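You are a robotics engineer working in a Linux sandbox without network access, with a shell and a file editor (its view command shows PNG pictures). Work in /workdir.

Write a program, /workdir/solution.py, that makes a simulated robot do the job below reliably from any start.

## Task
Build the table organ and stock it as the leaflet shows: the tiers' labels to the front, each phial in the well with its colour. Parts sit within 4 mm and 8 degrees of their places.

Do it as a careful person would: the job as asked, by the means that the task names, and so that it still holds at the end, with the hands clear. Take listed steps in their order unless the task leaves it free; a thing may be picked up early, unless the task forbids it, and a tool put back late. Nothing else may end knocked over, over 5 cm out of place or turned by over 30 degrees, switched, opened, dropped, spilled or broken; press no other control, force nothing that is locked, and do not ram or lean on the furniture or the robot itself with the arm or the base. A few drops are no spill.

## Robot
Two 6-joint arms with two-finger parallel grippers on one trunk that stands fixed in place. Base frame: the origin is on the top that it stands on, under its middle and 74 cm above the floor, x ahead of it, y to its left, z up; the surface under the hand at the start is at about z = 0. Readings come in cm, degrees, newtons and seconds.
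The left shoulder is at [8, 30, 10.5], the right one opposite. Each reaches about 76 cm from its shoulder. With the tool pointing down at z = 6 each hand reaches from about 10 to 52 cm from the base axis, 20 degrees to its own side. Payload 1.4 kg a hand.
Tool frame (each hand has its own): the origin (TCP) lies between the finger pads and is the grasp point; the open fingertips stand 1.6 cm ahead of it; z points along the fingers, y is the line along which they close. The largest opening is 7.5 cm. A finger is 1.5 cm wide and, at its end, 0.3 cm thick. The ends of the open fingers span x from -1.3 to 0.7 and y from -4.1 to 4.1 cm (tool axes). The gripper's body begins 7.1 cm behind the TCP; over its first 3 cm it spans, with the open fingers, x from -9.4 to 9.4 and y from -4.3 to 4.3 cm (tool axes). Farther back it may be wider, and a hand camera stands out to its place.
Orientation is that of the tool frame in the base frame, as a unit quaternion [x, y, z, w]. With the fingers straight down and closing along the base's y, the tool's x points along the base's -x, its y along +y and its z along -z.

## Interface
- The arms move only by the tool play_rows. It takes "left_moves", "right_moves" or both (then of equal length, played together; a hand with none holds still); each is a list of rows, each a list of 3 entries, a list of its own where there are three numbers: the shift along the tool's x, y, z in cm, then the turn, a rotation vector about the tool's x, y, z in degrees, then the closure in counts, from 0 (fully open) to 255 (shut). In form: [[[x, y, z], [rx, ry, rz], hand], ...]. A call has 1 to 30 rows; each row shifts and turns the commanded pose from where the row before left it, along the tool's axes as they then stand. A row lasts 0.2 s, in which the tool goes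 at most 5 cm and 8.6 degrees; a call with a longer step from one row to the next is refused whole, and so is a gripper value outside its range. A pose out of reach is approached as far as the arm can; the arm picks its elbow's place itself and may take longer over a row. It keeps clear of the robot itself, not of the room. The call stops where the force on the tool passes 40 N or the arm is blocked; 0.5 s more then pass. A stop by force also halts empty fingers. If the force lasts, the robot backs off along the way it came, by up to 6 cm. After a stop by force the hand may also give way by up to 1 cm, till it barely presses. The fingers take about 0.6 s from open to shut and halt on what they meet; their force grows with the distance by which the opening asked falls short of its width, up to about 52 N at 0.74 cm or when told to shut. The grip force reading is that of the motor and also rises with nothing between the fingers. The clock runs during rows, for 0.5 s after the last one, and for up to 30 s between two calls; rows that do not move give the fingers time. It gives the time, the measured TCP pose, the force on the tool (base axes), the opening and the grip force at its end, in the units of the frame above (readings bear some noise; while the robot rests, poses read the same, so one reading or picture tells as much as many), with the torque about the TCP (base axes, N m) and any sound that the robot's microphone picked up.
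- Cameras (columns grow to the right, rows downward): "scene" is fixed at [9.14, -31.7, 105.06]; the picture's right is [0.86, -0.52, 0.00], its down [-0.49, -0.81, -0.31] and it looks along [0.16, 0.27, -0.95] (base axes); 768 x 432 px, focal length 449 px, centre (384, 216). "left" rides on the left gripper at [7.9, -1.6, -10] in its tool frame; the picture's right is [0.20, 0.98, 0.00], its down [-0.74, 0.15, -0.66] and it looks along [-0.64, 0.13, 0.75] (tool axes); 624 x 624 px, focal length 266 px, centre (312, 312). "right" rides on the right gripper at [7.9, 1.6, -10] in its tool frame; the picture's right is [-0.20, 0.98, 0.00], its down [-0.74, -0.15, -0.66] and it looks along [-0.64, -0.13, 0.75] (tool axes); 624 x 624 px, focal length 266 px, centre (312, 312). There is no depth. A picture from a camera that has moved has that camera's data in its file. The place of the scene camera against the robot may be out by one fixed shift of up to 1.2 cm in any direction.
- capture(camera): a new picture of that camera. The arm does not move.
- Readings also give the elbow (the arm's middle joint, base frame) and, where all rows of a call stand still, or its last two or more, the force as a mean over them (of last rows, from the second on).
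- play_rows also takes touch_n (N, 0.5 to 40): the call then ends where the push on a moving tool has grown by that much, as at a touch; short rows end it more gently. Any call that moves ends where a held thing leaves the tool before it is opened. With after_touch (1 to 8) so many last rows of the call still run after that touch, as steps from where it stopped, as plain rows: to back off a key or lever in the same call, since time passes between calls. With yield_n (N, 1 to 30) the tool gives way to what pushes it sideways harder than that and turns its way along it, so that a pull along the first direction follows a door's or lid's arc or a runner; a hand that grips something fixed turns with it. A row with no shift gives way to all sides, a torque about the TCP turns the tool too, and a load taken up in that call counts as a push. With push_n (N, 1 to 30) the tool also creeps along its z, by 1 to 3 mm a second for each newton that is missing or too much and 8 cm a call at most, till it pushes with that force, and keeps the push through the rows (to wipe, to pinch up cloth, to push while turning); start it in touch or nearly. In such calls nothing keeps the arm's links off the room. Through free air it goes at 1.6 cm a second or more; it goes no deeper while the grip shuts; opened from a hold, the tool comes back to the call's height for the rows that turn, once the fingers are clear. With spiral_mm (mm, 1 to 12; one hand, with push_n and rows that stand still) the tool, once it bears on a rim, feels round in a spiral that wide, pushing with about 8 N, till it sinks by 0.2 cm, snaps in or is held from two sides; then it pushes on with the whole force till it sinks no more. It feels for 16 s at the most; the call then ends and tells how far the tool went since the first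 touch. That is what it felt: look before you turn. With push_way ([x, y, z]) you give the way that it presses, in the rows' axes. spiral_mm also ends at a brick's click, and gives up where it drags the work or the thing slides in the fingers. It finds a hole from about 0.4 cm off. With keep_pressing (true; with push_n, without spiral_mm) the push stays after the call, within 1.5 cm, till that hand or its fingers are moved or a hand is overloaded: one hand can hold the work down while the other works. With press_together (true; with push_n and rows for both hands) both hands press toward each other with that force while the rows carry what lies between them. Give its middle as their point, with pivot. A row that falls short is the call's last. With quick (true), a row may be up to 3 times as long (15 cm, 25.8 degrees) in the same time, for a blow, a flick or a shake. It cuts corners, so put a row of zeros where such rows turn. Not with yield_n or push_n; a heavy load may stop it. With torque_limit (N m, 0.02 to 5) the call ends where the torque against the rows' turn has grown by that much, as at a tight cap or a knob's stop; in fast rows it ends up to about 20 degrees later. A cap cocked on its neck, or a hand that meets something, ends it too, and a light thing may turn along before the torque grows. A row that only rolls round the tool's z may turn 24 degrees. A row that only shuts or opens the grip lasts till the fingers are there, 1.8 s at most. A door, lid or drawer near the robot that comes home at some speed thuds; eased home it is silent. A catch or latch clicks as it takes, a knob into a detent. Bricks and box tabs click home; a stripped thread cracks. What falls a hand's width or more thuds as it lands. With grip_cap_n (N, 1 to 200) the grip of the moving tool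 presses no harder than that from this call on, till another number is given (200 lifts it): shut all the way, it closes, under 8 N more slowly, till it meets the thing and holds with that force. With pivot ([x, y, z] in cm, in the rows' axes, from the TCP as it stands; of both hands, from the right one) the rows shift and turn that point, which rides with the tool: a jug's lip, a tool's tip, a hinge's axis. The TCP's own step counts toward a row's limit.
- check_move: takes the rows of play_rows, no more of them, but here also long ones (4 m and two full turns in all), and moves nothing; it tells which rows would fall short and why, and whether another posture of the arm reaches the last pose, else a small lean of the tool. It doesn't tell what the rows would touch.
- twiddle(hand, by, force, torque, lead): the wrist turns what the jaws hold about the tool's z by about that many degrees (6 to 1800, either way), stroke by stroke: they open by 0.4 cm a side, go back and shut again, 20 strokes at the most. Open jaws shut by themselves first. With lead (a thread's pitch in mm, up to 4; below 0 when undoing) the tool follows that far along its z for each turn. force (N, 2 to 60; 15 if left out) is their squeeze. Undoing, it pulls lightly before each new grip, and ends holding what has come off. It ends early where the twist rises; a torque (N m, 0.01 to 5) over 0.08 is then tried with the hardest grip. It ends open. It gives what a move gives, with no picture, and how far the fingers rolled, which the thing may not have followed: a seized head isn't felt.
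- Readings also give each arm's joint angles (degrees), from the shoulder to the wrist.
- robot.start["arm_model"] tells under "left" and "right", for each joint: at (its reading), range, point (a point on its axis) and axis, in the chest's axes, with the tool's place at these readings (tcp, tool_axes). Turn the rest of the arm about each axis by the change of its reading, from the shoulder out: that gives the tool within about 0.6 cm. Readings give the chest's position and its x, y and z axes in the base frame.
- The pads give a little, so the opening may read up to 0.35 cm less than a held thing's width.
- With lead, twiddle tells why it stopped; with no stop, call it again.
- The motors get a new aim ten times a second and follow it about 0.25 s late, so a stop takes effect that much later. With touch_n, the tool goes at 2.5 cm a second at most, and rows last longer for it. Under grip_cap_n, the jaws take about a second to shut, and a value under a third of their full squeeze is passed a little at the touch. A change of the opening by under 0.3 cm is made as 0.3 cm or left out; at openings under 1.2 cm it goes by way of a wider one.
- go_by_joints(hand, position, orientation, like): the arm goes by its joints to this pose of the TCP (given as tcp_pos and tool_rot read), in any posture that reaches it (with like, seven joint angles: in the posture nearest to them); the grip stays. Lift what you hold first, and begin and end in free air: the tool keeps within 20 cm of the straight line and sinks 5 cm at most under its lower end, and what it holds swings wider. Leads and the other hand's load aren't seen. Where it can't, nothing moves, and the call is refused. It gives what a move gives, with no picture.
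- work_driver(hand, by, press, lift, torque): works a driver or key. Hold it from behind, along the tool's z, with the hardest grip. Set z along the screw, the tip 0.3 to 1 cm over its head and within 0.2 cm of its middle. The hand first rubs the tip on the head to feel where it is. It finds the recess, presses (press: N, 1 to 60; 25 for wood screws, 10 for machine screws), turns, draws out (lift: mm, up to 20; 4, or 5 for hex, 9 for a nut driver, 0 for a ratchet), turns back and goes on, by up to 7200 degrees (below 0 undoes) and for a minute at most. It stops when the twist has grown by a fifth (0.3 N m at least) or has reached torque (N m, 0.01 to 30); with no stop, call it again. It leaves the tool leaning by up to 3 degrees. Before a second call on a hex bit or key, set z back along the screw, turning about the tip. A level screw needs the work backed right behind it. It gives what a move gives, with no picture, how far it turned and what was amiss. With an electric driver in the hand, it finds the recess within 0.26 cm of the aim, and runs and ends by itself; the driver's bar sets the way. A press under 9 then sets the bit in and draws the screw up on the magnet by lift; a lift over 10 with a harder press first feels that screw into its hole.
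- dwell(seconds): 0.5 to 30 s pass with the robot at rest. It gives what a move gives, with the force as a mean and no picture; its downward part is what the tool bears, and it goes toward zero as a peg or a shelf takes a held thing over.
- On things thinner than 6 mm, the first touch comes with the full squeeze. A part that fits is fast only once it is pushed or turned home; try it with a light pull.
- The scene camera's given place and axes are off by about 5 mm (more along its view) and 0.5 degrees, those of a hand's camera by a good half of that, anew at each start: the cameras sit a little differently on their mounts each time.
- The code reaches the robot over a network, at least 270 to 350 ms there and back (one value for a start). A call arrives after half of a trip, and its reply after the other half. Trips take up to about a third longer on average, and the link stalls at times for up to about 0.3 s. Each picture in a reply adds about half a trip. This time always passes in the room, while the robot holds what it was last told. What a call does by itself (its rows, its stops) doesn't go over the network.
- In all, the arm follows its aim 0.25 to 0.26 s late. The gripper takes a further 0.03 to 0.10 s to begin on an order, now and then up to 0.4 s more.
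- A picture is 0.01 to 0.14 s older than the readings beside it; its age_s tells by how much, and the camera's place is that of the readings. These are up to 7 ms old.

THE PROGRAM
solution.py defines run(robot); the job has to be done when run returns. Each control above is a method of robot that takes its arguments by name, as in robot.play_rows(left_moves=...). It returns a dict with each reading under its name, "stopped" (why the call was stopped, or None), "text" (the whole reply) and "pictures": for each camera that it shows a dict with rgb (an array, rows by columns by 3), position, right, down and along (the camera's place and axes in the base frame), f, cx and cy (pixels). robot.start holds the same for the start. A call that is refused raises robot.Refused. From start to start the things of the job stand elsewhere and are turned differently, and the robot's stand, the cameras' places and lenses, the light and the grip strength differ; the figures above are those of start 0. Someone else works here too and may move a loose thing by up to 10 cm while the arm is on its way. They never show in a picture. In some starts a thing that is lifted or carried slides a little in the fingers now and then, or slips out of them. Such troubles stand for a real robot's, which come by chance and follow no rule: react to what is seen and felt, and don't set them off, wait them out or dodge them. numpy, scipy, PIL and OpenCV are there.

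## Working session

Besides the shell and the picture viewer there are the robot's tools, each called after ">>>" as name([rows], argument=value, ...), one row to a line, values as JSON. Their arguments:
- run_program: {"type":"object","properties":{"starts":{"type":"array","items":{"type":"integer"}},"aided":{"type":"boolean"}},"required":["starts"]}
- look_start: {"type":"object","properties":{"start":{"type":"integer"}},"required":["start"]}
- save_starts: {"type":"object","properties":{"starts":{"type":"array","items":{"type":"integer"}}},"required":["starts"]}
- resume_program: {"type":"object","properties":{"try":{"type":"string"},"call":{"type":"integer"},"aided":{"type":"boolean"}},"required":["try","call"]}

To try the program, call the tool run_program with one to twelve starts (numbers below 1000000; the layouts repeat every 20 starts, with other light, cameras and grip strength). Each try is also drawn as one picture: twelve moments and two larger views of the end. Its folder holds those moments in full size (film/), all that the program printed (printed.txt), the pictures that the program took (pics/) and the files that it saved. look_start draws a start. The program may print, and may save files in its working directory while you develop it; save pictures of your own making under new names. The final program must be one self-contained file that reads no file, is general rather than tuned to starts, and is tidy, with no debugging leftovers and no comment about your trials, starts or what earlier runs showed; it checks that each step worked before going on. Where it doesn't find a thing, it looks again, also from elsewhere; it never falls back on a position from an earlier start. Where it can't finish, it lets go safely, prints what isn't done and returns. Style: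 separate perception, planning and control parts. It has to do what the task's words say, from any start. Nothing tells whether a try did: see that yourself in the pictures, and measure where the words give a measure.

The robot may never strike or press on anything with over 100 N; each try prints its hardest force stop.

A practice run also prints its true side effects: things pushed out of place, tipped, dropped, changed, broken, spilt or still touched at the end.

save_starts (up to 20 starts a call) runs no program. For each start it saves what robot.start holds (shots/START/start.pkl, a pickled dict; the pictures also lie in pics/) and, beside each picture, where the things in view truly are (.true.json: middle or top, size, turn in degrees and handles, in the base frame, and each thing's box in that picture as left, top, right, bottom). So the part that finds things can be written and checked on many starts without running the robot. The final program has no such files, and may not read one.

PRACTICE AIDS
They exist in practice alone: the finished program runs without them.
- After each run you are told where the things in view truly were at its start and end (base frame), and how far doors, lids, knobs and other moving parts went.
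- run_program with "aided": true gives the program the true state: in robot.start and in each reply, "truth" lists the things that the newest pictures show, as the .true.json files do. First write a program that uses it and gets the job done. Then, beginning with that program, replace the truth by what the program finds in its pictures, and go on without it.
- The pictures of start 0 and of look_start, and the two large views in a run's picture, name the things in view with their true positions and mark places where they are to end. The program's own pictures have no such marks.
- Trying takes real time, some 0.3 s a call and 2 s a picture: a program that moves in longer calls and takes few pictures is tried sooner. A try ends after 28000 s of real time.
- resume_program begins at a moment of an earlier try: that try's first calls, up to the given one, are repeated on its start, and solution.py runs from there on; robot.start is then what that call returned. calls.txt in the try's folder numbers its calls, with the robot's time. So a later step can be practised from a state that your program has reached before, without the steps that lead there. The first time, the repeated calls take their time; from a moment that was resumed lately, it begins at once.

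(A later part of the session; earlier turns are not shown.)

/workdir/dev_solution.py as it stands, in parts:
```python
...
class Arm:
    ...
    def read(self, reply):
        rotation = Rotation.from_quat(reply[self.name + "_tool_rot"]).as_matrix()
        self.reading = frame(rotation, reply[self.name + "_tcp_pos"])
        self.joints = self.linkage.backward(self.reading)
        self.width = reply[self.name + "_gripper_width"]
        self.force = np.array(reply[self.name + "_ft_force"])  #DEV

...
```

```bash
cd /workdir && sed -n 1480,1990p solution.py
```

```text
    seen = Search(world, plinth, [picture]).best(True)
    if seen is None or seen[Z, Z] < 0.98:
        return
    level = shift(*seen[:2, 3], BOARD_TOP) @ turn(Z, np.degrees(np.arctan2(seen[1, 0], seen[0, 0])))
    world.put(plinth, level, spread((4, 4, 0.02), (0.15, 0.15, 8)))
    world.put(board, level, np.zeros(6))
    world.rewrite(board.slots, world.own_rows(plinth.slots), spread((0.15, 0.15, 0.01), (0.03, 0.03, 0.3)))
    world.assume(world.relative_rows(picture, [plinth]), twist_between(level, seen), spread(0.4, 1))
    world.observe(picture)


def locate(world, thing, pictures, tumbled, rating, radius):
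    """Searches the pictures for a missing thing, and puts it where it is found."""
    seeds = [world["board"].pose @ rack for rack in thing.shape.racks] + [thing.pose] * thing.missed
    layout = world.layout()
    if thing.name in CARRIERS and all(name in layout for name in CARRIERS[thing.name]):
        seeds.append(seat_of(layout, thing.name).pose)
    pose = Search(world, thing, pictures, radius).best(tumbled, seeds, rating)
    if pose is None:
        return
    if thing.missed:
        pose = nearest_twin(thing.shape, pose, thing.pose)
        moved = length(carry(pose, thing.shape.corners) - carry(thing.pose, thing.shape.corners)).max()
        thing.false_alarms = (thing.false_alarms + 1) * (moved < 0.6)
        if moved < 0.3:
            thing.missed = False
            return
    world.put(thing, pose, TUMBLED if tumbled or thing.missed else STANDING)
    for other in world.missing():
        if other.missed and thing.shape.distance(carry(inverse(pose) @ other.pose, other.shape.core)).min() < -0.3:
            world.lose(other)
    for picture in pictures:
        picture.explained.pop(thing, None)
        world.read_colours(picture, thing)
    world.sort_phials()


# ======================================================================================
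# Planning
# ======================================================================================

# A part's pose, the way up from it, and how deep the part sits in its seat there.
Stand = namedtuple("Stand", "pose lift depth", defaults=[(0, 0, 3), 0])
Move = namedtuple("Move", "thing arm grip start end final")   # start and end are stands
# The tool's pose at the touch, its way from there, and the part's pose after each cm.
Shove = namedtuple("Shove", "thing arm touch way poses")

OPEN = 7.5
FAR = 3.0           # gaps wider than this don't matter
DETOUR = 5.0        # the cost of a move as such
GOOD_PLAN = 13.0    # a plan this cheap is taken without looking further
NO_GRIP = 40.0      # what a place without any grip counts for after a shove
SHUT_IN = 9.0       # a part whose best grip costs more is hard to get at
ASIDE = 10.0        # how far a part that is in the way should be taken


class Space:
    """The table and a list of solids (shape, pose) that a hand has to keep off."""

    def __init__(self, solids):
        self.solids = []
        for shape, pose in solids:
            corners = carry(pose, shape.corners)
            self.solids.append((shape, inverse(pose), corners.min(0) - FAR, corners.max(0) + FAR))

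    def gap(self, tools, balls):
        """The narrowest gap between the balls and the solids, for each tool pose."""
        points = carry(tools, balls[:, :3]).reshape(-1, 3)
        radii = np.tile(balls[:, 3], len(points) // len(balls))
        lows = np.ascontiguousarray(points.T - radii, np.float32)
        highs = np.ascontiguousarray(points.T + radii, np.float32)
        gaps = np.minimum(lows[Z], FAR)
        for shape, back, low, high in self.solids:
            near = np.flatnonzero((lows[Z] < high[Z]) & (lows[Y] < high[Y]) & (highs[Y] > low[Y])
                                  & (lows[X] < high[X]) & (highs[X] > low[X]))
            if len(near):
                away = shape.distance(carry(back, points[near])) - radii[near]
                gaps[near] = np.minimum(gaps[near], away)
        return gaps.reshape(tools.shape[:-2] + (len(balls),)).min(-1)


def park_pose(arm):
    return tool_pose((26, -33 * arm.sign, 22), 0, 23)


def solids_of(layout, without=None):
    return [(KIT[name], pose) for name, pose in layout.items() if name != without]


def loose_things(layout, thing):
    """The table and all other things but the board."""
    return Space([solid for solid in solids_of(layout, thing.name) if solid[0] is not BOARD])


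def space_for(world, arm, busy=()):
    """What the arm has to keep off at present."""
    other = arm.other
    solids = [(FIXTURES, np.eye(4)), (IDLE_HAND, other.tool())]
    if other.load:
        solids += [(other.load.shape, other.load.pose), *((BUSY_HAND, tool) for tool in (other.tool(), *busy))]
    return Space(solids_of(world.layout()) + solids)


def space_in(layout, arm, name):
    """What the arm would have to keep off in this layout to move that part, with the other arm parked."""
    return Space(solids_of(layout, name) + [(FIXTURES, np.eye(4)), (IDLE_HAND, park_pose(arm.other))])


def across_sides(layout, x, z):
    """A pose midway between the same point of both sides, with its y axis through both."""
    right, left = (carry(layout[name], np.array([[x, 0, z]]))[0] for name in SIDE_NAMES)
    across = unit(left - right)
    forward = unit(np.cross(across, layout["plinth"][:3, Z]))
    return frame(np.c_[forward, across, np.cross(forward, across)], (left + right) / 2)


def seat_of(layout, name):
    """Where a part belongs, from the poses of the parts that carry it."""
    if name in SIDE_NAMES:
        channel = shift(CHANNEL_X, CHANNEL_Y * (2 * SIDE_NAMES.index(name) - 1), PLINTH_TOP)
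        return Stand(layout["plinth"] @ channel, (0, 0, 3), CHANNEL_TOP - PLINTH_TOP)
    if name in ROWS:
        step = 2 - list(ROWS).index(name)
        return Stand(across_sides(layout, PIN_XS[step], STEPS[step][1]), (-1.2, 0, 3), PIN_HEIGHT)
    if name in WELLS:
        tier, y = WELLS[name]
        return Stand(layout[tier] @ shift(0, y, WELL_FLOOR), (0, 0, 2.8), TIER_TOP - WELL_FLOOR)
    if name == "crest":
        return Stand(across_sides(layout, FORK_X, FORK_BOTTOM), (0, 0, 3.3), POST_TOP - FORK_BOTTOM)
    return Stand(layout["plinth"] @ shift(RING_X, 0, PLINTH_TOP), (0, 0, 2.4), RING_TOP - PLINTH_TOP)


def is_seated(layout, name, cm, degrees):
    """Whether a part is that near to its seat."""
    if not all(each in layout for each in (name, *CARRIERS[name])):
        return False
    shape, pose = KIT[name], layout[name]
    seat = nearest_twin(shape, seat_of(layout, name).pose, pose)
    return (length(carry(pose, shape.keys) - carry(seat, shape.keys)).max() < cm
            and np.degrees(length(twist_between(seat, pose)[3:])) < degrees)


def nearest_twin(shape, pose, near):
    """Of the poses that look the same as this one, the one that is turned most like near."""
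    if shape.round:
        axes = pose[:3, :3].T @ near[:3, :3]
        return pose @ turn(Z, np.degrees(np.arctan2(axes[1, 0] - axes[0, 1], axes[0, 0] + axes[1, 1])))
    twins = pose @ shape.twins
    return twins[length(twist_between(twins, near)[:, 3:]).argmin()]


def strain(arm, joints):
    """Cost of a posture: a stretched arm, a wrist bent far sideways, a joint near its end."""
    return ((np.maximum(60 - joints[..., 2], 0) / 15) ** 2 + ((joints[..., 4] - 90) / 35) ** 2
            + (np.maximum(10 - arm.linkage.margin(joints), 0) / 8) ** 2)


def arm_gaps(arm, space, joints, tools, balls):
    """The narrowest gap of the hand's balls, and that of the forearm."""
    links = arm.linkage.links(joints)[0]
    along = np.linspace(0, 1, 5)[:, None]
    forearm = links[..., 1:2, :] * (1 - along) + links[..., 2:3, :] * along
    places = (shift(*arm.linkage.foot) @ turn(Z, arm.sign * joints[..., :1])
              @ shift(forearm[..., 0], 0, forearm[..., 1]))
    return np.array([space.gap(tools, balls), space.gap(places, np.array([[0, 0, 0, 4.0]])).min(-1)])


def arm_gap(arm, space, joints, tools, balls):
    return arm_gaps(arm, space, joints, tools, balls).min(0)


def grip_costs(arm, space, shape, stand, grips):
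    """For each grip of a part at this stand: its cost, and the twin pose that is best for it."""
    poses = stand.pose @ shape.twins
    tools = poses[:, None] @ np.array([grip.pose for grip in grips])
    aways = np.array([grip.away for grip in grips], float)
    openings = np.array([grip.opening for grip in grips])
    costs = np.full(tools.shape[:2], np.inf)
    likely = (tools[..., Z, Z] < 0.1) & (tools[..., Z, 3] - 11 * tools[..., Z, Z] > 8)
    likely &= [grip.steady or not stand.depth for grip in grips]
    likely[likely] = arm.linkage.margin(arm.linkage.backward(tools[likely])) > -8
    for opening in set(openings):
        twin, grip = np.nonzero(likely & (openings == opening))
        if not len(twin):
            continue
        at, away = tools[twin, grip], aways[grip].T
        stops = np.stack([at, at @ shift(*away / 2), at @ shift(*away), shift(*stand.lift) @ at], 1)
        joints = arm.joints_for(stops, 1)
        fit = arm.linkage.margin(joints).min(1) > 1
        if not fit.any():
            continue
        balls = hand_balls(opening, arm.sign)
        own = Space([(shape, stand.pose)]).gap(at[fit], balls[balls[:, Z] < -1])
        gap = np.minimum(arm_gap(arm, space, joints[fit], stops[fit], balls).min(1), 2 * own)
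        cost = strain(arm, joints[fit]).max(1) + (np.maximum(1.3 - gap, 0) / 0.5) ** 2
        costs[twin[fit], grip[fit]] = np.where(gap > 0.15, cost, np.inf)
    return costs.min(0) + [grip.cost / 2 for grip in grips], poses[costs.argmin(0)]


def ease_of_grip(world, layout, name):
    """The cost of the best grip on a part in this layout."""
    shape = KIT[name]
    return min(grip_costs(arm, space_in(layout, arm, name), shape, Stand(layout[name]), shape.grips)[0].min()
               for arm in world.arms)


def free_stands(layout, thing, apart):
    """Clear places where a part can be set down: its racks, then random ones for each attitude in turn."""
    shape, board = thing.shape, layout["board"]
    loose = loose_things(layout, thing)
    low, high = BOARD.boxes[0, :, :2]
    rests, found = shape.rests[:1], []
    if thing.pose[Z, Z] < 0.7:
        alike = [rest for rest in shape.rests[1:] if rest[Z, :3] @ thing.pose[Z, :3] > 0.7 and not shape.round]
        rests = rests + alike + shape.stopovers
    for rest in rests:
        outline = carry(rest, shape.points[::len(shape.points) // 40]) * [1, 1, 0]
        x, y = RANDOM.uniform(low - (4, 12), high + (0, 12), (int(300 * shape.radius ** 2), 2)).T
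        places = shift(x, y) @ turn(Z, 15 * RANDOM.integers(24, size=len(x)))
        rim = carry(places, outline)[..., :2]
        on_board = ((rim > low + 0.3) & (rim < high - 0.3)).all((1, 2))
        beside = ((rim < low - 1) | (rim > high + 1)).all(1).any(1) & (rim > low - (6, 16)).all((1, 2))
        beside &= (rim < high + (0, 16)).all((1, 2))
        places = board @ (shift(z=-BOARD_TOP * beside) @ places)[on_board | beside]
        balls = np.c_[outline + [0, 0, 1.3], np.zeros(len(outline))]
        clear = Space(solids_of(layout, thing.name)).gap(places, balls) > 1.1
        clear &= (loose.gap(shift(z=2) @ places, balls) > apart) & in_work_area(carry(places, outline)).all(1)
        found.append(RANDOM.permutation(places[clear])[:250] @ rest)
    racks = [board @ rack for rack in shape.racks]
    return ([Stand(rack) for rack in racks if loose.gap(rack, shape.hull) > 0.9]
            + [Stand(pose) for some in zip_longest(*found) for pose in some if pose is not None])


def plan_move(world, thing, later=None, whim=0.0):
    """The next move that brings a part toward its seat, or None.

    Where no good grip serves both ends, the way leads over free places. With a later layout, the
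    move only sets the part aside, where it can be taken on from then. Whim varies the choice of grip.
    """
    shape, name, now = thing.shape, thing.name, world.layout()
    layouts = [now, later] if later else [now]
    spaces = [[space_in(layout, arm, name) for arm in world.arms] for layout in layouts]
    whims = RANDOM.uniform(0, whim, (2, len(shape.grips)))
    goal = seat_of(layouts[-1], name)
    start = Stand(thing.pose)
    if length(goal.pose[:3, 3] - thing.pose[:3, 3]) < goal.depth + 1:
        start = goal._replace(pose=thing.pose)
    stands, costs, poses, spare, batch = [], [], [], None, [start, goal]
    while True:
        for stand in batch:
            found = [[grip_costs(arm, space, shape, stand, shape.grips) for arm, space in zip(world.arms, pair)]
                     for pair in spaces]
            stands.append(stand)
            costs.append([[cost for cost, _ in pair] for pair in found])
            poses.append([pose for _, pose in found[0]])
        first, then = np.array(costs)[:, 0] + whims, np.array(costs)[:, -1]
        if not (np.isfinite(first[0]).any() and np.isfinite(then[1]).any()):
            return None
        legs = (then[:, None] + then[None]).min((2, 3)) + DETOUR
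        to_goal = np.where(np.arange(len(stands)) == 1, 0, np.inf)
        for _ in range(3):
            to_goal = np.minimum(to_goal, (legs + to_goal).min(1))
        totals = (first[0] + first).min((1, 2)) + DETOUR + to_goal
        totals[:2 if later else 1] = np.inf
        if later:
            totals += np.maximum(ASIDE - length(np.array([stand.pose - thing.pose for stand in stands])[:, :2, 3]), 0)
        if totals.min() <= GOOD_PLAN + whim + 0.15 * (len(stands) - 2) or len(stands) > 250:
            break
        spare = free_stands(now, thing, 2.8 if later else 1.1) if spare is None else spare
        if not spare:
            break
        batch, spare = spare[:30], spare[30:]
    end = totals.argmin()
    if not np.isfinite(totals[end]):
        return None
    arm, grip = np.unravel_index((first[0] + first[end]).argmin(), first[0].shape)
    return Move(thing, world.arms[arm], shape.grips[grip], start._replace(pose=poses[0][arm][grip]),
                stands[end]._replace(pose=poses[end][arm][grip]), end == 1)


def pushes(thing):
    """Square pushes on a part: a point low on its rim, the way, and the part's pose after each cm."""
    shape, pose = thing.shape, thing.pose
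    centre = carry(pose, shape.centre[None])[0]
    points, longest = carry(pose, shape.points) - centre, pose[:3, np.ptp(shape.corners, axis=0).argmax()]
    for angle, share in product((0, 90, 180, 270), (0, -0.5, 0.5, -0.85, 0.85)):
        axes = turn(Z, np.degrees(np.arctan2(longest[Y], longest[X])) + angle)[:3, :3]
        ahead, aside, height = (points @ axes).T
        lever = share * abs(aside).max()
        lane = abs(aside - lever) < 0.7
        rolls = shape.round and abs(longest[Z]) < 0.7 and angle % 180
        if lane.any() and not rolls and not 0 < abs(lever) < 3.5:
            rear = lane & (ahead < ahead[lane].min() + 0.4)
            rim = centre + axes @ (ahead[rear].min(), lever, height[rear].min() + 0.35)
            spin = -np.degrees(lever / (lever ** 2 + np.mean(ahead ** 2 + aside ** 2)))
            cms = np.arange(min(14, 30 / (abs(spin) + 1e-6)))
            yield rim, axes[:, X], (shift(*(rim + np.outer(cms, axes[:, X])).T) @ turn(Z, spin * cms)
                                    @ shift(*-rim) @ pose)


def fingers_behind(arm, thing, rim, way):
    """Tool poses in easy reach at which the shut fingers, coming this way, meet a part squarely."""
    count, balls = 600, hand_balls(0, arm.sign)
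    tools = shift(z=RANDOM.uniform(0, 0.2, count)) @ tool_pose(rim, *RANDOM.uniform(0, (360, 50), (count, 2)).T)
    tools = tools @ turn(Z, RANDOM.uniform(0, 360, count)) @ shift(z=-1.55)
    tools = tools[arm.linkage.margin(arm.linkage.backward(tools)) > 0][:120]
    tools = shift(*np.outer(way, np.arange(-4, 0.5, 0.25)))[:, None] @ tools
    points = carry(inverse(thing.pose) @ tools, balls[:, :3])
    gaps = (thing.shape.distance(points.reshape(-1, 3)).reshape(points.shape[:-1]) - balls[:, 3]).min(-1)
    first, each = (gaps < 0.1).argmax(0), np.arange(gaps.shape[1])
    return tools[first, each][(first > 2) & (gaps[first - 3, each] > gaps[first, each] + 0.55)]


def plan_shove(world, layout, thing):
    """The cost of the shove that would bring a part to where it is easiest to grip, and that shove or None."""
    loose, board, best = loose_things(layout, thing), Space([(BOARD, layout["board"])]), (np.inf, None)
    for (rim, way, poses), arm in product(pushes(thing), world.arms):
        clear = in_work_area(poses[:, :3, 3])
        for space, lift in ((loose, 0.3), (board, 0.6)):
            gaps = space.gap(shift(z=lift) @ poses, thing.shape.hull)
            clear &= gaps > min(gaps[0] - 0.25, -0.05)
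        poses, touches = poses[np.cumprod(clear) > 0][:-1], fingers_behind(arm, thing, rim, way)
        if len(poses) < 3 or not len(touches):
            continue
        stops = [shift(*-0.5 * way[:2], [4, 2, 1, 0]), shift(*np.outer(way, np.arange(len(poses))))]
        tools = np.concatenate(stops) @ touches[:, None]
        joints, balls = arm.joints_for(tools, 1), hand_balls(0, arm.sign)
        balls[:, 3] += np.clip(-0.15 * balls[:, Z], 0, 0.6)     # a pushing hand sways
        gap = arm_gap(arm, space_in(layout, arm, thing.name), joints, tools, balls)
        costs = strain(arm, joints) / 2 + (np.maximum(0.9 - gap, 0) / 0.4) ** 2
        costs[(gap < 0.15) | (arm.linkage.margin(joints) < 1)] = np.inf
        costs = np.maximum.accumulate(costs, 1)[:, 4:]
        for cm in range(2, len(poses), 2):
            if costs[:, cm].min() < best[0]:
                ease = ease_of_grip(world, {**layout, thing.name: poses[cm]}, thing.name)
                shove = Shove(thing, arm, touches[costs[:, cm].argmin()], way, poses[:cm + 1])
                outward = np.diff(loose.gap(shift(z=1) @ poses[[0, cm]], thing.shape.hull))[0] > 0.3
                outward &= way[X] < 0.5     # but not toward the gap before the leaflet
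                cost = costs[:, cm].min() + min(ease + cm / 6, NO_GRIP - cm / 2 if outward else np.inf)
                best = min(best, (cost, shove), key=lambda option: option[0])
    return best


def plan_room(world, thing, laters, stuck=True):
    """A shove, or a move that sets a neighbour aside, to make a part easier to grip; None if neither helps."""
    now = world.layout()
    ease, (cost, shove) = ease_of_grip(world, now, thing.name), plan_shove(world, now, thing)
    best = (cost + 3, shove) if stuck or cost + 3 < ease else (ease, None)
    points = carry(thing.pose, thing.shape.hull[:, :3])
    apart = {name: KIT[name].distance(carry(inverse(now[name]), points)).min() for name in laters if name != thing.name}
    for name in sorted(apart, key=apart.get)[:3]:
        rest = {other: pose for other, pose in now.items() if other != name}
        eased = ease_of_grip(world, rest, thing.name)
        cost = 3 + min(eased if eased < ease else np.inf, 3 + plan_shove(world, rest, thing)[0])
        move = cost < best[0] and plan_move(world, world[name], laters[name])
        best = (cost, move) if move else best
    return best[1]


def plan_step(world, names, whim):
    """The next move or shove toward seating the first of these parts, or None.

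    A later part that lies on its seat, or that would be shut in by then, is set aside first.
    """
    now, first = world.layout(), names[0]
    later, laters = dict(now), {}
    for name in names:
        laters[name] = dict(later)
        later[name] = seat_of(later, name).pose
    landing = shift(z=[0, 1.5, 3]) @ later[first]
    for name in names[:0:-1]:
        if Space([(KIT[name], now[name])]).gap(landing, KIT[first].hull).min() < 0:
            return plan_move(world, world[name], laters[name]) or plan_room(world, world[name], laters)
    for name in names[1:]:
        if length(now[name][:2, 3] - now["plinth"][:2, 3]) < 24:
            cost = ease_of_grip(world, laters[name], name)
            if cost > SHUT_IN and ease_of_grip(world, now, name) < cost - 3:
                move = plan_move(world, world[name], laters[name])
                if move:
                    return move
    move = plan_move(world, world[first], whim=whim)
    return move if move and whim < 5 else plan_room(world, world[first], laters, not move) or move


def can_deliver(world, move):
    """Whether the hand reaches the end of its move, and is clear there, with the part as it is held now."""
    thing, arm = move.thing, move.arm
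    tool = move.end.pose @ inverse(thing.local)
    joints = arm.joints_for(tool)
    balls = hand_balls(move.grip.opening, arm.sign)
    gap = arm_gap(arm, space_in(world.layout(), arm, thing.name), joints, tool, balls[balls[:, Z] < -1])
    return arm.linkage.margin(joints) > -1 and gap > 0


def plan_set_down(world, move):
    """Moves that would take the held part of a failed move out of the hand, best first.

    If it can't be set down level as it is held now, the hand goes where it would have gone with a true grip.
    """
    thing, arm, shape, layout = move.thing, move.arm, move.thing.shape, world.layout()
    space = space_in(layout, arm, thing.name)
    stands = [move.start._replace(depth=0), *free_stands(layout, thing, 1.1)[:150]]
    options = []
    for grip, extra in ((move.grip._replace(pose=inverse(thing.local)), 0), (move.grip, 50)):
        for stand in stands + [move.end] * (not extra):
            (cost,), (pose,) = grip_costs(arm, space, shape, stand, [grip])
            if cost < np.inf:
                held = pose @ grip.pose @ thing.local
                too_low = carry(pose, shape.corners)[:, Z].min() - carry(held, shape.corners)[:, Z].min()
                end = stand._replace(pose=shift(z=max(too_low, 0)) @ held)
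                cost += extra + 5 * (stand is not stands[0]) + 30 * (stand is move.end)
                options.append((cost, move._replace(end=end, final=move.final and stand is move.end)))
    return [option for _, option in sorted(options, key=lambda option: option[0])]


def plan_path(arm, space, goal, balls, room):
    """Joint angles along a smooth path to the goal angles, with about this much room all round; or None."""
    start = arm.joints
    t = np.linspace(0, 1, 26)[:, None]
    blend = np.hstack([(1 - t) ** 3, 3 * t * (1 - t) ** 2, 3 * t * t * (1 - t), t ** 3])
    ends = np.array([start, goal])
    first_gaps, last_gaps = arm_gaps(arm, space, ends, arm.tool(ends), balls).T[..., None, None]
    offsets = inverse(arm.linkage.forward(ends)) @ arm.tool(ends)
    offsets = nudge(offsets[0], t * twist_between(*offsets))
    least_margin = min(arm.linkage.margin(start), arm.linkage.margin(goal), 0)

    def judge(bends):
        knots = np.stack([0 * bends[:, 0] + start, bends[:, 0], bends[:, 1], 0 * bends[:, 0] + goal], 1)
        paths = blend @ knots
        tools = arm.linkage.forward(paths) @ offsets
        steps = length(np.diff(tools[..., :3, 3], axis=1)) + 0.15 * length(np.diff(paths, axis=1))
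        gone = np.c_[np.zeros(len(paths)), np.cumsum(steps, 1)]
        needed = np.minimum(np.minimum(first_gaps + 0.15 * gone, last_gaps + 0.15 * (gone[:, -1:] - gone)), room)
        lacks = np.maximum(needed - arm_gaps(arm, space, paths, tools, balls), 0)
        lack, beyond = lacks.max(0), np.maximum(least_margin - arm.linkage.margin(paths), 0)
        cost = gone[:, -1] + 60 * (lack ** 2).sum(1) + 60 * lack.max(1) + 20 * beyond.sum(1)
        clear = (lacks < np.clip(0.6 * needed, 0.15, 1.3)).all((0, 2)) & (beyond.max(1) < 1)
        return paths, cost, clear, lack.max(1)

    mean = np.array([start + (goal - start) / 3, start + 2 * (goal - start) / 3])
    paths, cost, clear, lack = judge(mean[None])
    if clear[0] and lack[0] < 0.15:
        return paths[0]
    best = (cost[0], paths[0]) if clear[0] else (np.inf, None)
    scale = np.tile([6.0, 14, 14, 14, 8, 10], (2, 1))
    mean = mean + [0, -8, -6, 0, 0, 0]
    for attempt in range(14):
        bends = mean + scale * RANDOM.normal(size=(40, 2, 6))
        bends[0] = mean
        paths, cost, clear, lack = judge(bends)
        for i in np.flatnonzero(clear):
            best = min(best, (cost[i], paths[i]), key=lambda path: path[0])
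        if (clear & (lack < 0.25)).any() and attempt >= 1 or best[1] is not None and attempt >= 5:
            break
        elite = bends[np.argsort(cost)[:7]]
        mean, scale = elite.mean(0), 0.5 * scale + 0.55 * elite.std(0)
    return best[1]


def plan_view(world, arms, points, floor, normals=None, busy=()):
    """The arm and its clear tool pose, above the floor, that show the points best; or None.

    With normals, the points lie on faces, which are to be seen squarely. Busy are poses
    that the other hand is going to take.
    """
    best = (0, None)
    for arm in arms:
        count, balls = 800, hand_balls(max(arm.width, 4), arm.sign)
        aims = points[RANDOM.integers(len(points), size=count)]
        distance = RANDOM.uniform(18, 36, count)
        sight = arm.mount[:3, 3] + distance[:, None] * (arm.mount[:3, :3] @ unit(np.array([0, -0.35, 1])))
        tools = tool_pose(aims.T, RANDOM.uniform(-110, 110, count), RANDOM.uniform(0, 60, count))
        tools = tools @ shift(*-sight.T)
        joints = arm.joints_for(tools, 1)
        costs = strain(arm, joints) + length(joints - arm.joints) / 80
        lowest = (carry(tools, balls[:, :3])[..., Z] - balls[:, 3]).min(1)
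        fit = np.flatnonzero((arm.linkage.margin(joints) > 4) & (lowest > floor) & (costs < 7))
        if len(fit):
            space = space_for(world, arm, busy) if arm.other.load else space_in(world.layout(), arm, None)
            fit = fit[arm_gap(arm, space, joints[fit], tools[fit], balls) > 0.95 * FAR][:40]
        view = View(arm)
        if not arm.other.load:
            view.other_hand = park_pose(arm.other)
        for i in fit:
            view.camera = tools[i] @ arm.mount
            rays = view.camera[:3, 3] - points
            worth = world.visible(view, points) / np.maximum(length(rays), 25)
            if normals is not None:
                worth *= np.clip((unit(rays) * normals).sum(1), 0, 0.6)
            best = max(best, (worth.sum() / (1 + costs[i] / 8), (arm, tools[i])), key=lambda option: option[0])
    return best[1]


# ======================================================================================
# Control
# ======================================================================================

class Trouble(Exception):
    """A step didn't work out; the job looks again and tries anew."""


class Driver:
    """Moves the arms and takes the pictures."""

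    def __init__(self, robot, world):
        self.robot, self.world = robot, world
        self.closure = {arm: 0 for arm in world.arms}
        self.aimed = {arm: arm.reading for arm in world.arms}   # what the commands would give in free air
        self.held_width = {}
        self.last_picture = None
```

```bash
cd /workdir && sed -n 1990,2300p solution.py
```

```text
    def send(self, arm, rows, **options):
        try:
            reply = self.robot.play_rows(**{arm.name + "_moves": rows}, **options)
        except self.robot.Refused as refusal:
            raise Trouble(f"a move was refused: {refusal}") from None
        for each in self.world.arms:
            each.read(reply)
        return reply["stopped"]

    def play(self, arm, readings, **options):
        """Leads the tool through these poses, given as they would read. Returns whether it touched."""
        poses = np.concatenate([arm.reading[None], readings])
        steps = twist_between(np.eye(4), inverse(poses[:-1]) @ poses[1:])
        rows = [[step[:3].tolist(), np.degrees(step[3:]).tolist(), self.closure[arm]] for step in steps]
        stopped = None
        while rows and not stopped:
            stopped, rows = self.send(arm, rows[:30], **options), rows[30:]
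        self.aimed[arm] = arm.reading if stopped else self.aimed[arm] @ inverse(poses[0]) @ poses[-1]
        if arm.load and stopped and "left the tool" in stopped:
            self.send(arm, [[[0, 0, 0], [0, 0, 0], self.closure[arm]]] * 4)
        for each in self.world.arms:
            if each.load and each.width < 0.5 * self.held_width[each]:
                name = each.load.name
                self.world.lose(each.load)
                raise Trouble(f"the {name} slipped out of the hand")
        if stopped and "touch_n" not in options:
            raise Trouble(stopped)
        return bool(stopped)

    def open_to(self, arm, opening):
        """Sets the opening that the fingers take with the next move."""
        self.closure[arm] = round(255 * (1 - opening / OPEN))

    def work_fingers(self, arm, opening, squeeze=200):
        self.open_to(arm, opening)
        self.send(arm, [[[0, 0, 0], [0, 0, 0], self.closure[arm]]] * 2, grip_cap_n=squeeze)
        self.held_width[arm] = arm.width

    def glide(self, arm, tool, step=1.0, **options):
        """Goes straight to a true tool pose, by so many cm a row; a push that is on adds to it."""
        return self.play(arm, straight(arm.reading, arm.reading_for(tool), step), **options)

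    def lead(self, arm, tools, step, **options):
        """Leads the command through these true tool poses, whether or not the hand follows; no push is left over."""
        stops = [self.aimed[arm], *arm.reading_for(np.array(tools))]
        path = np.concatenate([straight(start, end, step) for start, end in zip(stops, stops[1:])])
        return self.play(arm, arm.reading @ inverse(stops[0]) @ path, **options)

    def feel(self, arm, tool, step=0.1, within=0.08):
        """Creeps toward a true tool pose, with a few light pushes where something is in the way.

        Returns how far it has remained short.
        """
        way, pushed = unit(twist_between(arm.tool(), tool)[:3]), 0
        for _ in range(3):
            touched = self.glide(arm, tool, step, touch_n=8)
            short = twist_between(arm.tool(), tool)[:3] @ way
            pushed = short if touched else pushed + short
            if not touched and short < within:
                break
            if not touched and pushed > 0.6:
                break
        return short

    def balls_of(self, arm):
        """Balls that stand for the hand and its load."""
        balls = hand_balls(max(arm.width, OPEN * (1 - self.closure[arm] / 255)), arm.sign)
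        if arm.load:
            hull = arm.load.shape.hull
            balls = np.vstack([balls, np.c_[carry(arm.load.local, hull[:, :3]), hull[:, 3]]])
        return balls

    def roomiest(self, arm, tools, gap):
        """The first of these tool poses that is in easy reach and has this gap all round, or None."""
        joints = arm.joints_for(tools)
        gaps = arm_gap(arm, space_for(self.world, arm), joints, tools, self.balls_of(arm))
        return next(iter(tools[(arm.linkage.margin(joints) > 3) & (gaps > gap)]), None)

    def travel(self, arm, tool):
        """Goes to a true tool pose along a clear path."""
        goal = arm.joints_for(tool)
        if arm.linkage.margin(goal) < -4:
            raise Trouble("a pose is out of reach")
        for room in (2.5, 2.5, 2.5, 1.5, 1):
            path = plan_path(arm, space_for(self.world, arm), goal, self.balls_of(arm), room)
            if path is not None:
                break
        else:
            raise Trouble("there is no clear path")
        tools = arm.linkage.forward(path)
        steps = twist_between(tools[:-1], tools[1:])
        effort = np.maximum(length(steps[:, :3]) / 4.0, np.degrees(length(steps[:, 3:])) / 7.0)
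        effort = np.r_[0, np.cumsum(effort + 1e-6)]
        time = np.linspace(0, 1, int(1.6 * effort[-1]) + 4)[1:]
        gone = effort[-1] * (3 * time ** 2 - 2 * time ** 3)
        readings = arm.linkage.forward(np.transpose([np.interp(gone, effort, angles) for angles in path.T]))
        self.play(arm, readings)
        if length(twist_between(arm.reading, self.aimed[arm]) / spread(2.5, 10)) > 1:
            self.lead(arm, [arm.tool()], 2)
            raise Trouble("something is in the way")
        self.aimed[arm] = arm.reading

    def rise(self, arm):
        """Takes the hand up from between the things, as far as there is room."""
        higher = self.roomiest(arm, shift(z=[9, 7, 5, 3]) @ arm.tool() @ shift(z=-2), 0.5)
        if higher is not None:
            self.travel(arm, higher)

    def park(self, arm):
        if length(twist_between(arm.tool(), park_pose(arm)) / spread(3, 10)) > 1:
            self.travel(arm, park_pose(arm))

    def settle(self, arm, tool, keys=np.zeros((1, 3)), within=0.06, tries=4):
        """Corrects till the key points (tool frame) are where this tool pose puts them.

        Returns False if something holds the hand off.
        """
        before = np.inf
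        for _ in range(tries):
            now = arm.tool()
            miss, twist = carry(tool, keys) - carry(now, keys), twist_between(now, tool)
            if length(miss * [1, 1, 0.4]).max() < within and np.degrees(length(twist[3:])) < 1:
                break
            if length(twist[:3]) > max(0.35, 0.7 * before):
                return False
            before = length(twist[:3])
            self.glide(arm, nudge(now, 0.8 * twist))
        return True

    def look(self, arm):
        """Takes a picture and lets the world learn from it."""
        picture = Picture(self.robot.capture(camera=arm.name)["pictures"][arm.name]["rgb"], arm)
        if self.world["plinth"].local is None:
            anchor(self.world, picture)
        else:
            self.world.observe(picture)
        if self.world["board"].local is not None:
            picture.over_board = inverse(self.world["board"].pose) @ picture.camera
            self.last_picture = picture
        return picture


class Scout:
    """Looks round the table for the things, and for those that have gone from their places."""

    # Tool point, heading and tilt for the right arm; the left one takes their mirror images.
    OVERVIEWS = (((28, -14, 23), 20, 22), ((29, -7, 23), 45, 28), ((25, -24, 21), 0, 19), ((30, -36, 23), 0, 22))
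    ROUNDS = 14

    def __init__(self, driver):
        self.driver, self.world = driver, driver.world
        self.album = []         # the pictures taken since a thing was last moved
        self.surveyed = False

    def look(self, arm):
        """Returns the things that the picture bore out."""
        picture = self.driver.look(arm)
        if picture.matched:
            self.album = self.album[-7:] + [picture]
        return picture.matched

    def search(self, tumbled, rating, radius=np.inf):
        for picture in self.album:
            picture.camera, picture.explained = self.world["board"].pose @ picture.over_board, {}
        for thing in sorted(self.world.missing(), key=lambda each: not each.missed):
            locate(self.world, thing, self.album, tumbled or thing.fell_at is not None, rating, radius)

    def survey(self, start):
        """Looks over the whole table, with one arm after the other."""
        driver, world = self.driver, self.world
        for arm in world.arms:
            if arm.tool()[Z, 3] < 18:
                world.sight_fingers(Picture(start["pictures"][arm.name]["rgb"], arm))
                driver.glide(arm, tool_pose((36, -30 * arm.sign, 22), 0, 20), 2.5)
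        for arm, rating in zip(world.arms[::-1], (FOUND + 0.2, FOUND)):
            driver.park(arm.other)
            for (x, y, z), heading, tilt in self.OVERVIEWS:
                driver.travel(arm, tool_pose((x, y * arm.sign, z), heading * arm.sign, tilt))
                self.look(arm)
            driver.park(arm)
            if self.album:
                self.search(False, rating)
        if len(self.album) < 5:
            raise Trouble("the plinth isn't to be seen")
        self.surveyed = True

    def view(self, points, floor, normals=None):
        """Looks at the points, with the hand above the floor; returns the things that the picture bore out."""
        found = plan_view(self.world, self.world.arms, points, floor, normals)
        if not found:
            return {}
        arm, tool = found
        self.driver.park(arm.other)
        self.driver.open_to(arm, OPEN)
        self.driver.travel(arm, tool)
        return self.look(arm)

    def view_from_above(self, points, thing):
        """Looks down on the points, high enough to pass over this thing and over the missing parts."""
        parts = [thing, *(each for each in self.world.missing() if each.shape is not LEAFLET)]
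        tallest = max(part.shape.corners[:, Z].max() for part in parts)
        return self.view(points, np.clip(tallest + 3.5, 11, 18.5), np.array([0, 0, 1]))

    def sweep(self, thing, radius):
        """Looks where the thing may be and where the album shows least."""
        grid = np.stack(np.meshgrid(np.arange(12.0, 62, 2), np.arange(-64.0, 65, 2), 3.5), -1).reshape(-1, 3)
        grid, centre = grid[in_work_area(grid)], thing.last_place
        if centre is None:
            centre, radius = carry(self.world["board"].pose, BOARD.middle[None])[0], radius + 30
        weights = np.exp(-2 * (length(grid - centre * [1, 1, 0]) / radius) ** 4)
        for picture in self.album:
            weights[self.world.visible(picture, grid) & (length(grid - picture.camera[:3, 3]) < 40)] *= 0.3
        self.view_from_above(grid[RANDOM.choice(len(grid), 150, p=weights / weights.sum())], thing)

    def confirm(self, thing):
        """Has a close look at a thing that has been found after a fall."""
        if thing in self.view_from_above(carry(thing.pose, thing.shape.points[::5]), thing) or thing.false_alarms > 1:
            thing.fell_at = None
        else:
            thing.missed = True

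    def find_missing(self):
        """Looks, and looks again from elsewhere and farther afield, till every thing is known."""
        for turn_number in range(self.ROUNDS + 1):
            for thing in self.world.known():
                if thing.fell_at is not None and not thing.missed:
                    self.confirm(thing)
            missing = self.world.missing()
            if not missing:
                return
            if turn_number < self.ROUNDS:
                self.sweep(missing[turn_number % len(missing)], 11 + 2 * turn_number)
                if len(self.album) > 1:
                    rating = FOUND - 0.025 * np.clip(turn_number - 1, 0, 4)     # glare may hide the paint
                    self.search(turn_number % 3 == 2, rating, 20 + 5 * turn_number)
        raise Trouble(f"the {missing[0].name} isn't to be found")

    def read_label(self, tier):
        """Looks at the tier's long faces till it is clear which has the label."""
        for _ in range(4):
            if tier.label_votes:
                return
            faces = [carry(tier.pose, label_line(face, 0.5)[::3]) for face in (-1, 1)]
            normals = np.repeat([-tier.pose[:3, X], tier.pose[:3, X]], len(faces[0]), 0)
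            self.view(np.vstack(faces), 8, normals)
        if not tier.label_votes:
            raise Trouble(f"the label of the {tier.name} isn't to be seen")


def push_out(driver, shove):
    """Shoves a part with the fingertips; it has to be looked for afterwards."""
    thing, arm, touch, way, poses = shove
    back = shift(*-0.5 * way)
    driver.park(arm.other)
    driver.open_to(arm, 0)
    driver.travel(arm, shift(z=4) @ back @ touch)
    driver.look(arm)
    touch = thing.pose @ inverse(poses[0]) @ touch
    if driver.world.missing() or length(touch[:3, 3] - shove.touch[:3, 3]) > 1:
        raise Trouble(f"the {thing.name} isn't where it was")
    driver.settle(arm, shift(z=3) @ back @ touch, within=0.1)
    if driver.feel(arm, back @ touch, 0.4, 0.15) < 0.3:
        driver.glide(arm, shift(*(len(poses) - 1) * way) @ touch, 0.3, touch_n=10)
        thing.local = poses[int(np.clip(twist_between(touch, arm.tool())[:3] @ way + 0.5, 0, len(poses) - 1))]
    driver.lead(arm, shift(z=[0.3, 4]) @ back @ arm.tool(), 0.5)
    driver.rise(arm)
    driver.world.lose(thing)


class Pickup:
    """Takes a part up for a move."""

    def __init__(self, driver, move):
        self.driver, self.world, self.move = driver, driver.world, move
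        self.thing, self.arm, self.grip = move.thing, move.arm, move.grip

    def aim(self, share):
        """The tool's pose when it has this share of its last stretch still to go."""
        return self.thing.pose @ self.grip.pose @ shift(*share * np.array(self.grip.away))

    def look(self):
        self.driver.look(self.arm)
        if self.world.missing():
            raise Trouble(f"the {self.world.missing()[0].name} isn't where it was")
        if length(twist_between(self.thing.pose, self.move.start.pose) / spread(1.5, 15)) > 1:
            raise Trouble(f"the {self.thing.name} doesn't lie as it seemed to")

    def close_in(self):
        driver, arm = self.driver, self.arm
        driver.glide(arm, self.aim(0.55), 0.6, touch_n=8)
        self.look()
        if not (driver.settle(arm, self.aim(0.5), within=0.1) and driver.feel(arm, self.aim(0), 0.4, 0.25) < 0.45
                and driver.settle(arm, self.aim(0), within=0.08)):
            raise Trouble(f"something keeps the hand from the {self.thing.name}")
        self.look()
        driver.work_fingers(arm, 0, self.thing.shape.squeeze)
        if abs(arm.width - self.grip.width) > 0.4:
            driver.work_fingers(arm, self.grip.opening)
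            self.thing.missed = True
            raise Trouble(f"the fingers didn't get the {self.thing.name} right")

    def run(self):
        driver, arm, thing, start = self.driver, self.arm, self.thing, self.move.start
        thing.local = nearest_twin(thing.shape, thing.pose, start.pose)
        driver.park(arm.other)
        driver.open_to(arm, self.grip.opening)
        outlook = driver.roomiest(arm, shift(z=[6, 4, 6, 4]) @ self.aim(1) @ shift(z=[-3, -3, 0, 0]), 1.5)
        if outlook is not None:
            driver.travel(arm, outlook)
            self.look()
```

```bash
cd /workdir && sed -n 2300,2600p solution.py
```

```text
            self.look()
        driver.travel(arm, self.aim(1))
        self.look()
        retreat = arm.tool()
        try:
            self.close_in()
        except Trouble:
            driver.lead(arm, [retreat], 0.4)
            raise
        self.world.attach(thing, arm, inverse(self.grip.pose))
        gripped, lifted = thing.local, shift(*start.lift) @ arm.tool()
        driver.glide(arm, shift(z=min(start.depth + 1.5, start.lift[Z])) @ arm.tool(), 0.4)
        driver.glide(arm, lifted, 0.6)
        self.world.loosen(thing, spread((0.05, 0.02, 0.05), (0.3, 1, 0.3)))
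        driver.look(arm)
        if length(twist_between(inverse(gripped), inverse(thing.local)) / spread(0.9, 12)) > 1:
            raise Trouble(f"the {thing.name} has slid in the fingers")


class Delivery:
    """Brings the held part to the end of its move, feels it into place and lets it go."""

    # Where to try, in turn; and how a touch may shift the part in the grip.
    PECKS = ((0, 0, 0), (0, 0, 0), (0.13, 0, -0.05), (-0.13, 0, 0.05), (0, 0.13, 0), (0, -0.13, 0))
    TOUCHED = spread((0.05, 0.02, 0.05), (0.3, 2, 0.3))

    def __init__(self, driver, move):
        self.driver, self.world, self.move = driver, driver.world, move
        self.thing, self.arm, self.shape, self.depth = move.thing, move.arm, move.thing.shape, move.end.depth
        self.eyes = [move.arm]

    def seat(self):
        pose = seat_of(self.world.layout(), self.thing.name).pose if self.move.final else self.move.end.pose
        return nearest_twin(self.shape, pose, self.move.end.pose)

    def aim(self, offset):
        """The tool's pose that brings the part this far off its seat."""
        return offset @ self.seat() @ inverse(self.thing.local)

    def over_rim(self, pose, aside):
        """The tool's pose for a pose of the way in; a level hand takes the way that leans from it."""
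        level = self.aim(shift())[Z, Z] > -0.3
        upright = nearest_twin(self.shape, self.seat(), turn(Z, 180 * level))
        return self.aim(shift(*aside) @ shift(z=self.depth) @ upright @ pose @ inverse(upright))

    def heights(self):
        return (carry(self.thing.pose, self.shape.keys) - carry(self.seat(), self.shape.keys))[:, Z]


    def look(self):
        """Returns whether the part was seen where it is believed to be."""
        return any([self.thing in self.driver.look(arm).matched for arm in self.eyes])

    def look_after_touch(self, hard):
        """A touch may have shifted the part in the grip, its carriers in their seats, and the whole organ."""
        world = self.world
        world.loosen(self.thing, self.TOUCHED)
        if self.move.final:
            organ = [world["plinth"], *(thing for thing in world.known() if thing.seated)]
            world.jolt(organ, spread((1, 1, 0), (0, 0, 4)) * (0.15 if hard else 0.02))
            for name in CARRIERS[self.thing.name]:
                world.loosen(world[name], spread((0.02, 0.02, 0), (0.05 + 0.3 * self.shape.delicate, 0.05, 0.05)))
        self.look()

    def check(self):
        """Looks whether the part and its seat are as they should be, with the other camera if need be."""
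        world, thing = self.world, self.thing
        held = thing.local
        if not self.look() or length(twist_between(inverse(held), inverse(thing.local)) / spread(0.6, 6)) > 1:
            self.call_observer()
            world.loosen(thing, SLID)
            self.look()
        if self.move.final and any(world[name].missed for name in CARRIERS[thing.name]):
            raise Trouble(f"the seat of the {thing.name} isn't where it was")
        if not can_deliver(world, self.move._replace(end=self.move.end._replace(pose=self.seat()))):
            raise Trouble(f"the {thing.name} can't be put in as it is held now")

    def call_observer(self):
        """Brings the other hand's camera up to watch."""
        points = carry(self.thing.pose, self.shape.points[::8])
        found = len(self.eyes) == 1 and plan_view(self.world, [self.arm.other], points, 10, busy=[self.aim(shift())])
        if found:
            self.driver.open_to(self.arm.other, OPEN)
            self.driver.travel(*found)
            self.eyes.insert(0, self.arm.other)

    def line_up(self, tool):
        """Returns whether the part could be brought to where this tool pose puts it."""
        lined_up = self.driver.settle(self.arm, tool, carry(self.thing.local, self.shape.keys), 0.06, 5)
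        if lined_up:
            self.driver.aimed[self.arm] = self.arm.reading
        return lined_up

    def enter(self, way, aside):
        """One try to get the part past the rim of its seat. Returns whether it is."""
        driver, arm = self.driver, self.arm
        tools = self.over_rim(way, aside)
        if not self.line_up(tools[0]):
            return False
        if not self.depth:
            return True
        if self.shape.delicate:
            # A slanting hand lets the far end ride up, so that end is led a little lower.
            slant = np.cross([0, 0, 1], self.aim(shift())[:3, Z])
            tools[1:-1] = nudge(tools[1:-1], np.r_[0, 0, 0, 0.008 * slant])
            free = not driver.lead(arm, tools[1:], 0.12, touch_n=10)
        else:
            free = all(driver.feel(arm, tool) < 0.45 for tool in tools[1:])
        self.look_after_touch(not free)
        return self.heights().max() < self.depth - (0.55 if self.shape.delicate else 0.2)

    def lower(self):
        """Takes the part down the rest of the way. Returns whether it is down."""
        ledge, aside = self.shape.ledge * bool(self.depth), np.zeros(2)
        for _ in range(3 if ledge else 1):
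            if ledge:
                over_ledge = self.aim(shift(*aside, ledge + 0.35))
                self.driver.lead(self.arm, [over_ledge], 0.15)
                if not self.line_up(over_ledge):
                    return False
            free = self.driver.feel(self.arm, self.aim(shift(*aside, -0.05))) < 0.45
            self.look_after_touch(not free)
            heights = self.heights()
            if heights.max() < np.clip(self.depth / 2, 0.35, 0.6):
                return True
            ends = carry(self.seat(), self.shape.keys)[:, :2]
            aside = aside + 0.1 * unit(ends[heights.argmin()] - ends[heights.argmax()])
        return False

    def draw_out(self, seated):
        """Draws the part straight up till it is clear of the rim, with the tool as it would be in the seat."""
        above, rise = (self.arm.tool() - seated)[Z, 3], max(self.depth + 0.7 - self.heights().min(), 0.4)
        self.driver.lead(self.arm, shift(z=above + np.array([0.3, rise])) @ seated, 0.3)

    def run(self):
        driver, arm, thing, move = self.driver, self.arm, self.thing, self.move
        way = self.shape.way_in if self.depth else shift(z=[0.35])
        driver.travel(arm, self.aim(shift(*move.end.lift)))
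        self.world.loosen(thing, spread((0.03, 0.01, 0.03), (0.2, 0.5, 0.2)))
        self.check()
        for attempt, aside in enumerate(self.PECKS if self.depth else self.PECKS[:2]):
            touched = driver.glide(arm, shift(z=0.3) @ self.over_rim(way[0], aside), 0.5, touch_n=15)
            if touched:
                driver.lead(arm, [shift(z=1) @ arm.tool()], 0.4)
            if attempt or self.shape.delicate and self.depth:
                self.call_observer()
            self.check()
            if touched:
                continue
            seated = self.aim(shift())
            if self.enter(way, aside) and self.lower():
                break
            self.draw_out(seated)
            self.check()
        else:
            raise Trouble(f"the {thing.name} doesn't go in")
        self.world.detach(thing, spread((0.12, 0.12, 0.06), 1.2))
        driver.work_fingers(arm, move.grip.opening)
        driver.glide(arm, arm.tool() @ shift(*move.grip.away), 0.6)
        self.look()


# ======================================================================================
# The job
# ======================================================================================

class Job:
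    """Seats the parts in the leaflet's order; after any trouble it looks again and plans anew."""

    MOST_TROUBLES = 12      # for one part
    MOST_MOVES = 90

    def __init__(self, robot):
        self.robot, self.world = robot, World(robot.start)
        self.driver = Driver(robot, self.world)
        self.scout = Scout(self.driver)
        self.troubles = dict.fromkeys(STEPS_OF_JOB, 0)
        self.trouble_run = 0    # troubles since the last move that worked
        self.move = None
        self.inspected = False

    def to_do(self):
        """The parts that aren't seen to sit in their seats."""
        layout = self.world.layout()
        for name in STEPS_OF_JOB:
            thing = self.world[name]
            laden = any(is_seated(layout, other, 3, 25) for other in CARRIERS if name in CARRIERS[other])
            thing.seated = is_seated(layout, name, *((1.2, 12) if laden else (0.5, 8) if thing.seated else (0.4, 6)))
            thing.seated &= all(self.world[carrier].seated for carrier in CARRIERS[name] if carrier != "plinth")
        return [name for name in STEPS_OF_JOB if not self.world[name].seated]

    def free_hands(self):
        """Sets down what a failed move has left in a hand."""
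        if self.move and self.move.arm.load:
            self.driver.park(self.move.arm.other)
            options = plan_set_down(self.world, self.move)
            if not options:
                raise Trouble(f"there is no place to set the {self.move.thing.name} down")
            Delivery(self.driver, options[RANDOM.integers(np.clip(5 * self.trouble_run - 4, 1, len(options)))]).run()

    def get_clear(self):
        """Lifts a hand that has lost its load away from where that fell."""
        if self.move and self.move.thing.fell_at is not None and self.driver.closure[self.move.arm] == 255:
            self.driver.work_fingers(self.move.arm, self.move.grip.opening)
            self.driver.rise(self.move.arm)

    def inspect(self):
        """Looks the finished organ over from the front."""
        self.driver.park(self.world.arms[0])
        points = np.vstack([carry(self.world[name].pose, KIT[name].points[::60]) for name in STEPS_OF_JOB])
        self.scout.view(points, 12)
        self.inspected = True

    def advance(self):
        """Does the next thing that has to be done. Returns False when nothing is left."""
        if not self.scout.surveyed:
            self.scout.survey(self.robot.start)
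        self.free_hands()
        self.get_clear()
        self.scout.find_missing()
        self.world.sort_phials()
        names = self.to_do()
        if not names:
            if self.inspected:
                return False
            self.inspect()
            return True
        if set(SIDE_NAMES) <= set(names):
            sides = [self.world[name] for name in SIDE_NAMES]
            across = [(inverse(self.world["plinth"].pose) @ side.pose)[Y, 3] for side in sides]
            self.world.rename(sides, SIDE_NAMES[::-1] if across[0] > across[1] else SIDE_NAMES)
        if names[0] in ROWS:
            self.scout.read_label(self.world[names[0]])
        step = plan_step(self.world, names, 1.5 * self.troubles[names[0]])
        if not step:
            self.world[names[0]].missed = True
            raise Trouble(f"there is no way to move the {names[0]}")
        self.scout.album, self.inspected = [], False
        if isinstance(step, Shove):
            self.move = None
            push_out(self.driver, step)
        else:
            self.move = step
            Pickup(self.driver, step).run()
            Delivery(self.driver, step).run()
        return True

    def work(self):
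        for _ in range(self.MOST_MOVES):
            try:
                if not self.advance():
                    return
                self.trouble_run = 0
            except (Trouble, np.linalg.LinAlgError) as trouble:
                self.trouble_run += 1
                name = next((name for name in STEPS_OF_JOB if not self.world[name].seated), STEPS_OF_JOB[-1])
                self.troubles[name] += 1
                if self.troubles[name] > self.MOST_TROUBLES:
                    raise
            last = self.driver.last_picture
            if not self.scout.album and last and last.matched and all(t.fell_at is None for t in self.world.missing()):
                self.scout.album = [last]
        raise Trouble("it takes too many moves")

    def let_go(self):
        """The last resort: lowers a load till it rests on something, where it was taken if possible, and opens."""
        if self.move and self.move.arm.load:
            driver, (thing, arm, grip, start, *_) = self.driver, self.move
            with suppress(Trouble):
                driver.travel(arm, shift(z=3) @ start.pose @ grip.pose)
            height = carry(thing.pose, thing.shape.corners)[:, Z].min() if arm.load else 0
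            driver.glide(arm, shift(z=-height) @ arm.tool(), 0.2, touch_n=6)
            if arm.load:
                self.world.detach(thing, TUMBLED)
            driver.work_fingers(arm, grip.opening)
            driver.glide(arm, arm.tool() @ shift(*grip.away), 0.6)

    def withdraw(self):
        """Lets go of what is held, on a free place if at all possible, and takes both hands away."""
        for step in (self.free_hands, self.let_go, *(partial(self.driver.park, arm) for arm in self.world.arms * 2)):
            with suppress(Trouble):
                step()


def run(robot):
    job = Job(robot)
    try:
        job.work()
    except Exception as error:      # whatever has gone wrong, the hands still have to let go safely
        print("Stopped:", error)
    job.withdraw()
    layout = job.world.layout()
    undone = [name for name in STEPS_OF_JOB if job.world[name].missed or not is_seated(layout, name, 0.5, 8)]
    print("Not done: " + ", ".join(undone) if undone else "The organ is built and stocked.")
```

```bash
cd /workdir && cp -r src src_044 2>/dev/null; python - <<'E'
from ed import *
s=open(K).read(); print(repr(s[:200]))
E
grep -n -A4 "def heights" src/f_control.py; tail -5 src/d_perception.py | cat -A | cut -c1-80; head -5 src/d_search.py | cat -A | cut -c1-60; grep -n -B3 -A3 "^STEP = " src/b_models.py
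```

```text
'ROWS = {"head tier": ("yellow", "orange", "green"),     # from the top down, and from left to right\n        "heart tier": ("pink", "purple", "white"),\n        "base tier": ("brown", "blue", "red")}\nSI'
386:    def heights(self):
387-        return (carry(self.thing.pose, self.shape.keys) - carry(self.seat(), self.shape.keys))[:, Z]
388-
389-    def report(self, text):  #DEV
390-        miss = carry(self.thing.pose, self.shape.keys) - carry(self.seat(), self.shape.keys)  #DEV
        picture.camera = arm.camera()$
        log("fingers", arm.name, round(weights.mean(), 2), twist[:3])  #DEV$
$
$
$
# ==========================================================
# Perception: finding things$
# ==========================================================
$
BEARINGS = unit(RANDOM.normal(size=(400, 3)))$
7-Grip = namedtuple("Grip", "pose width opening cost away steady", defaults=[(0, 0, -5.5), True])
8-
9-
10:STEP = 0.15     # between the samples on an edge
11-
12-# Brightness, red over green and blue over green, all as logarithms.
13-PAINTS = {"wood": (4.75, 0.33, -0.48), "dark wood": (4.5, 0.35, -0.27), "black": (4.0, 0.17, -0.12),
```

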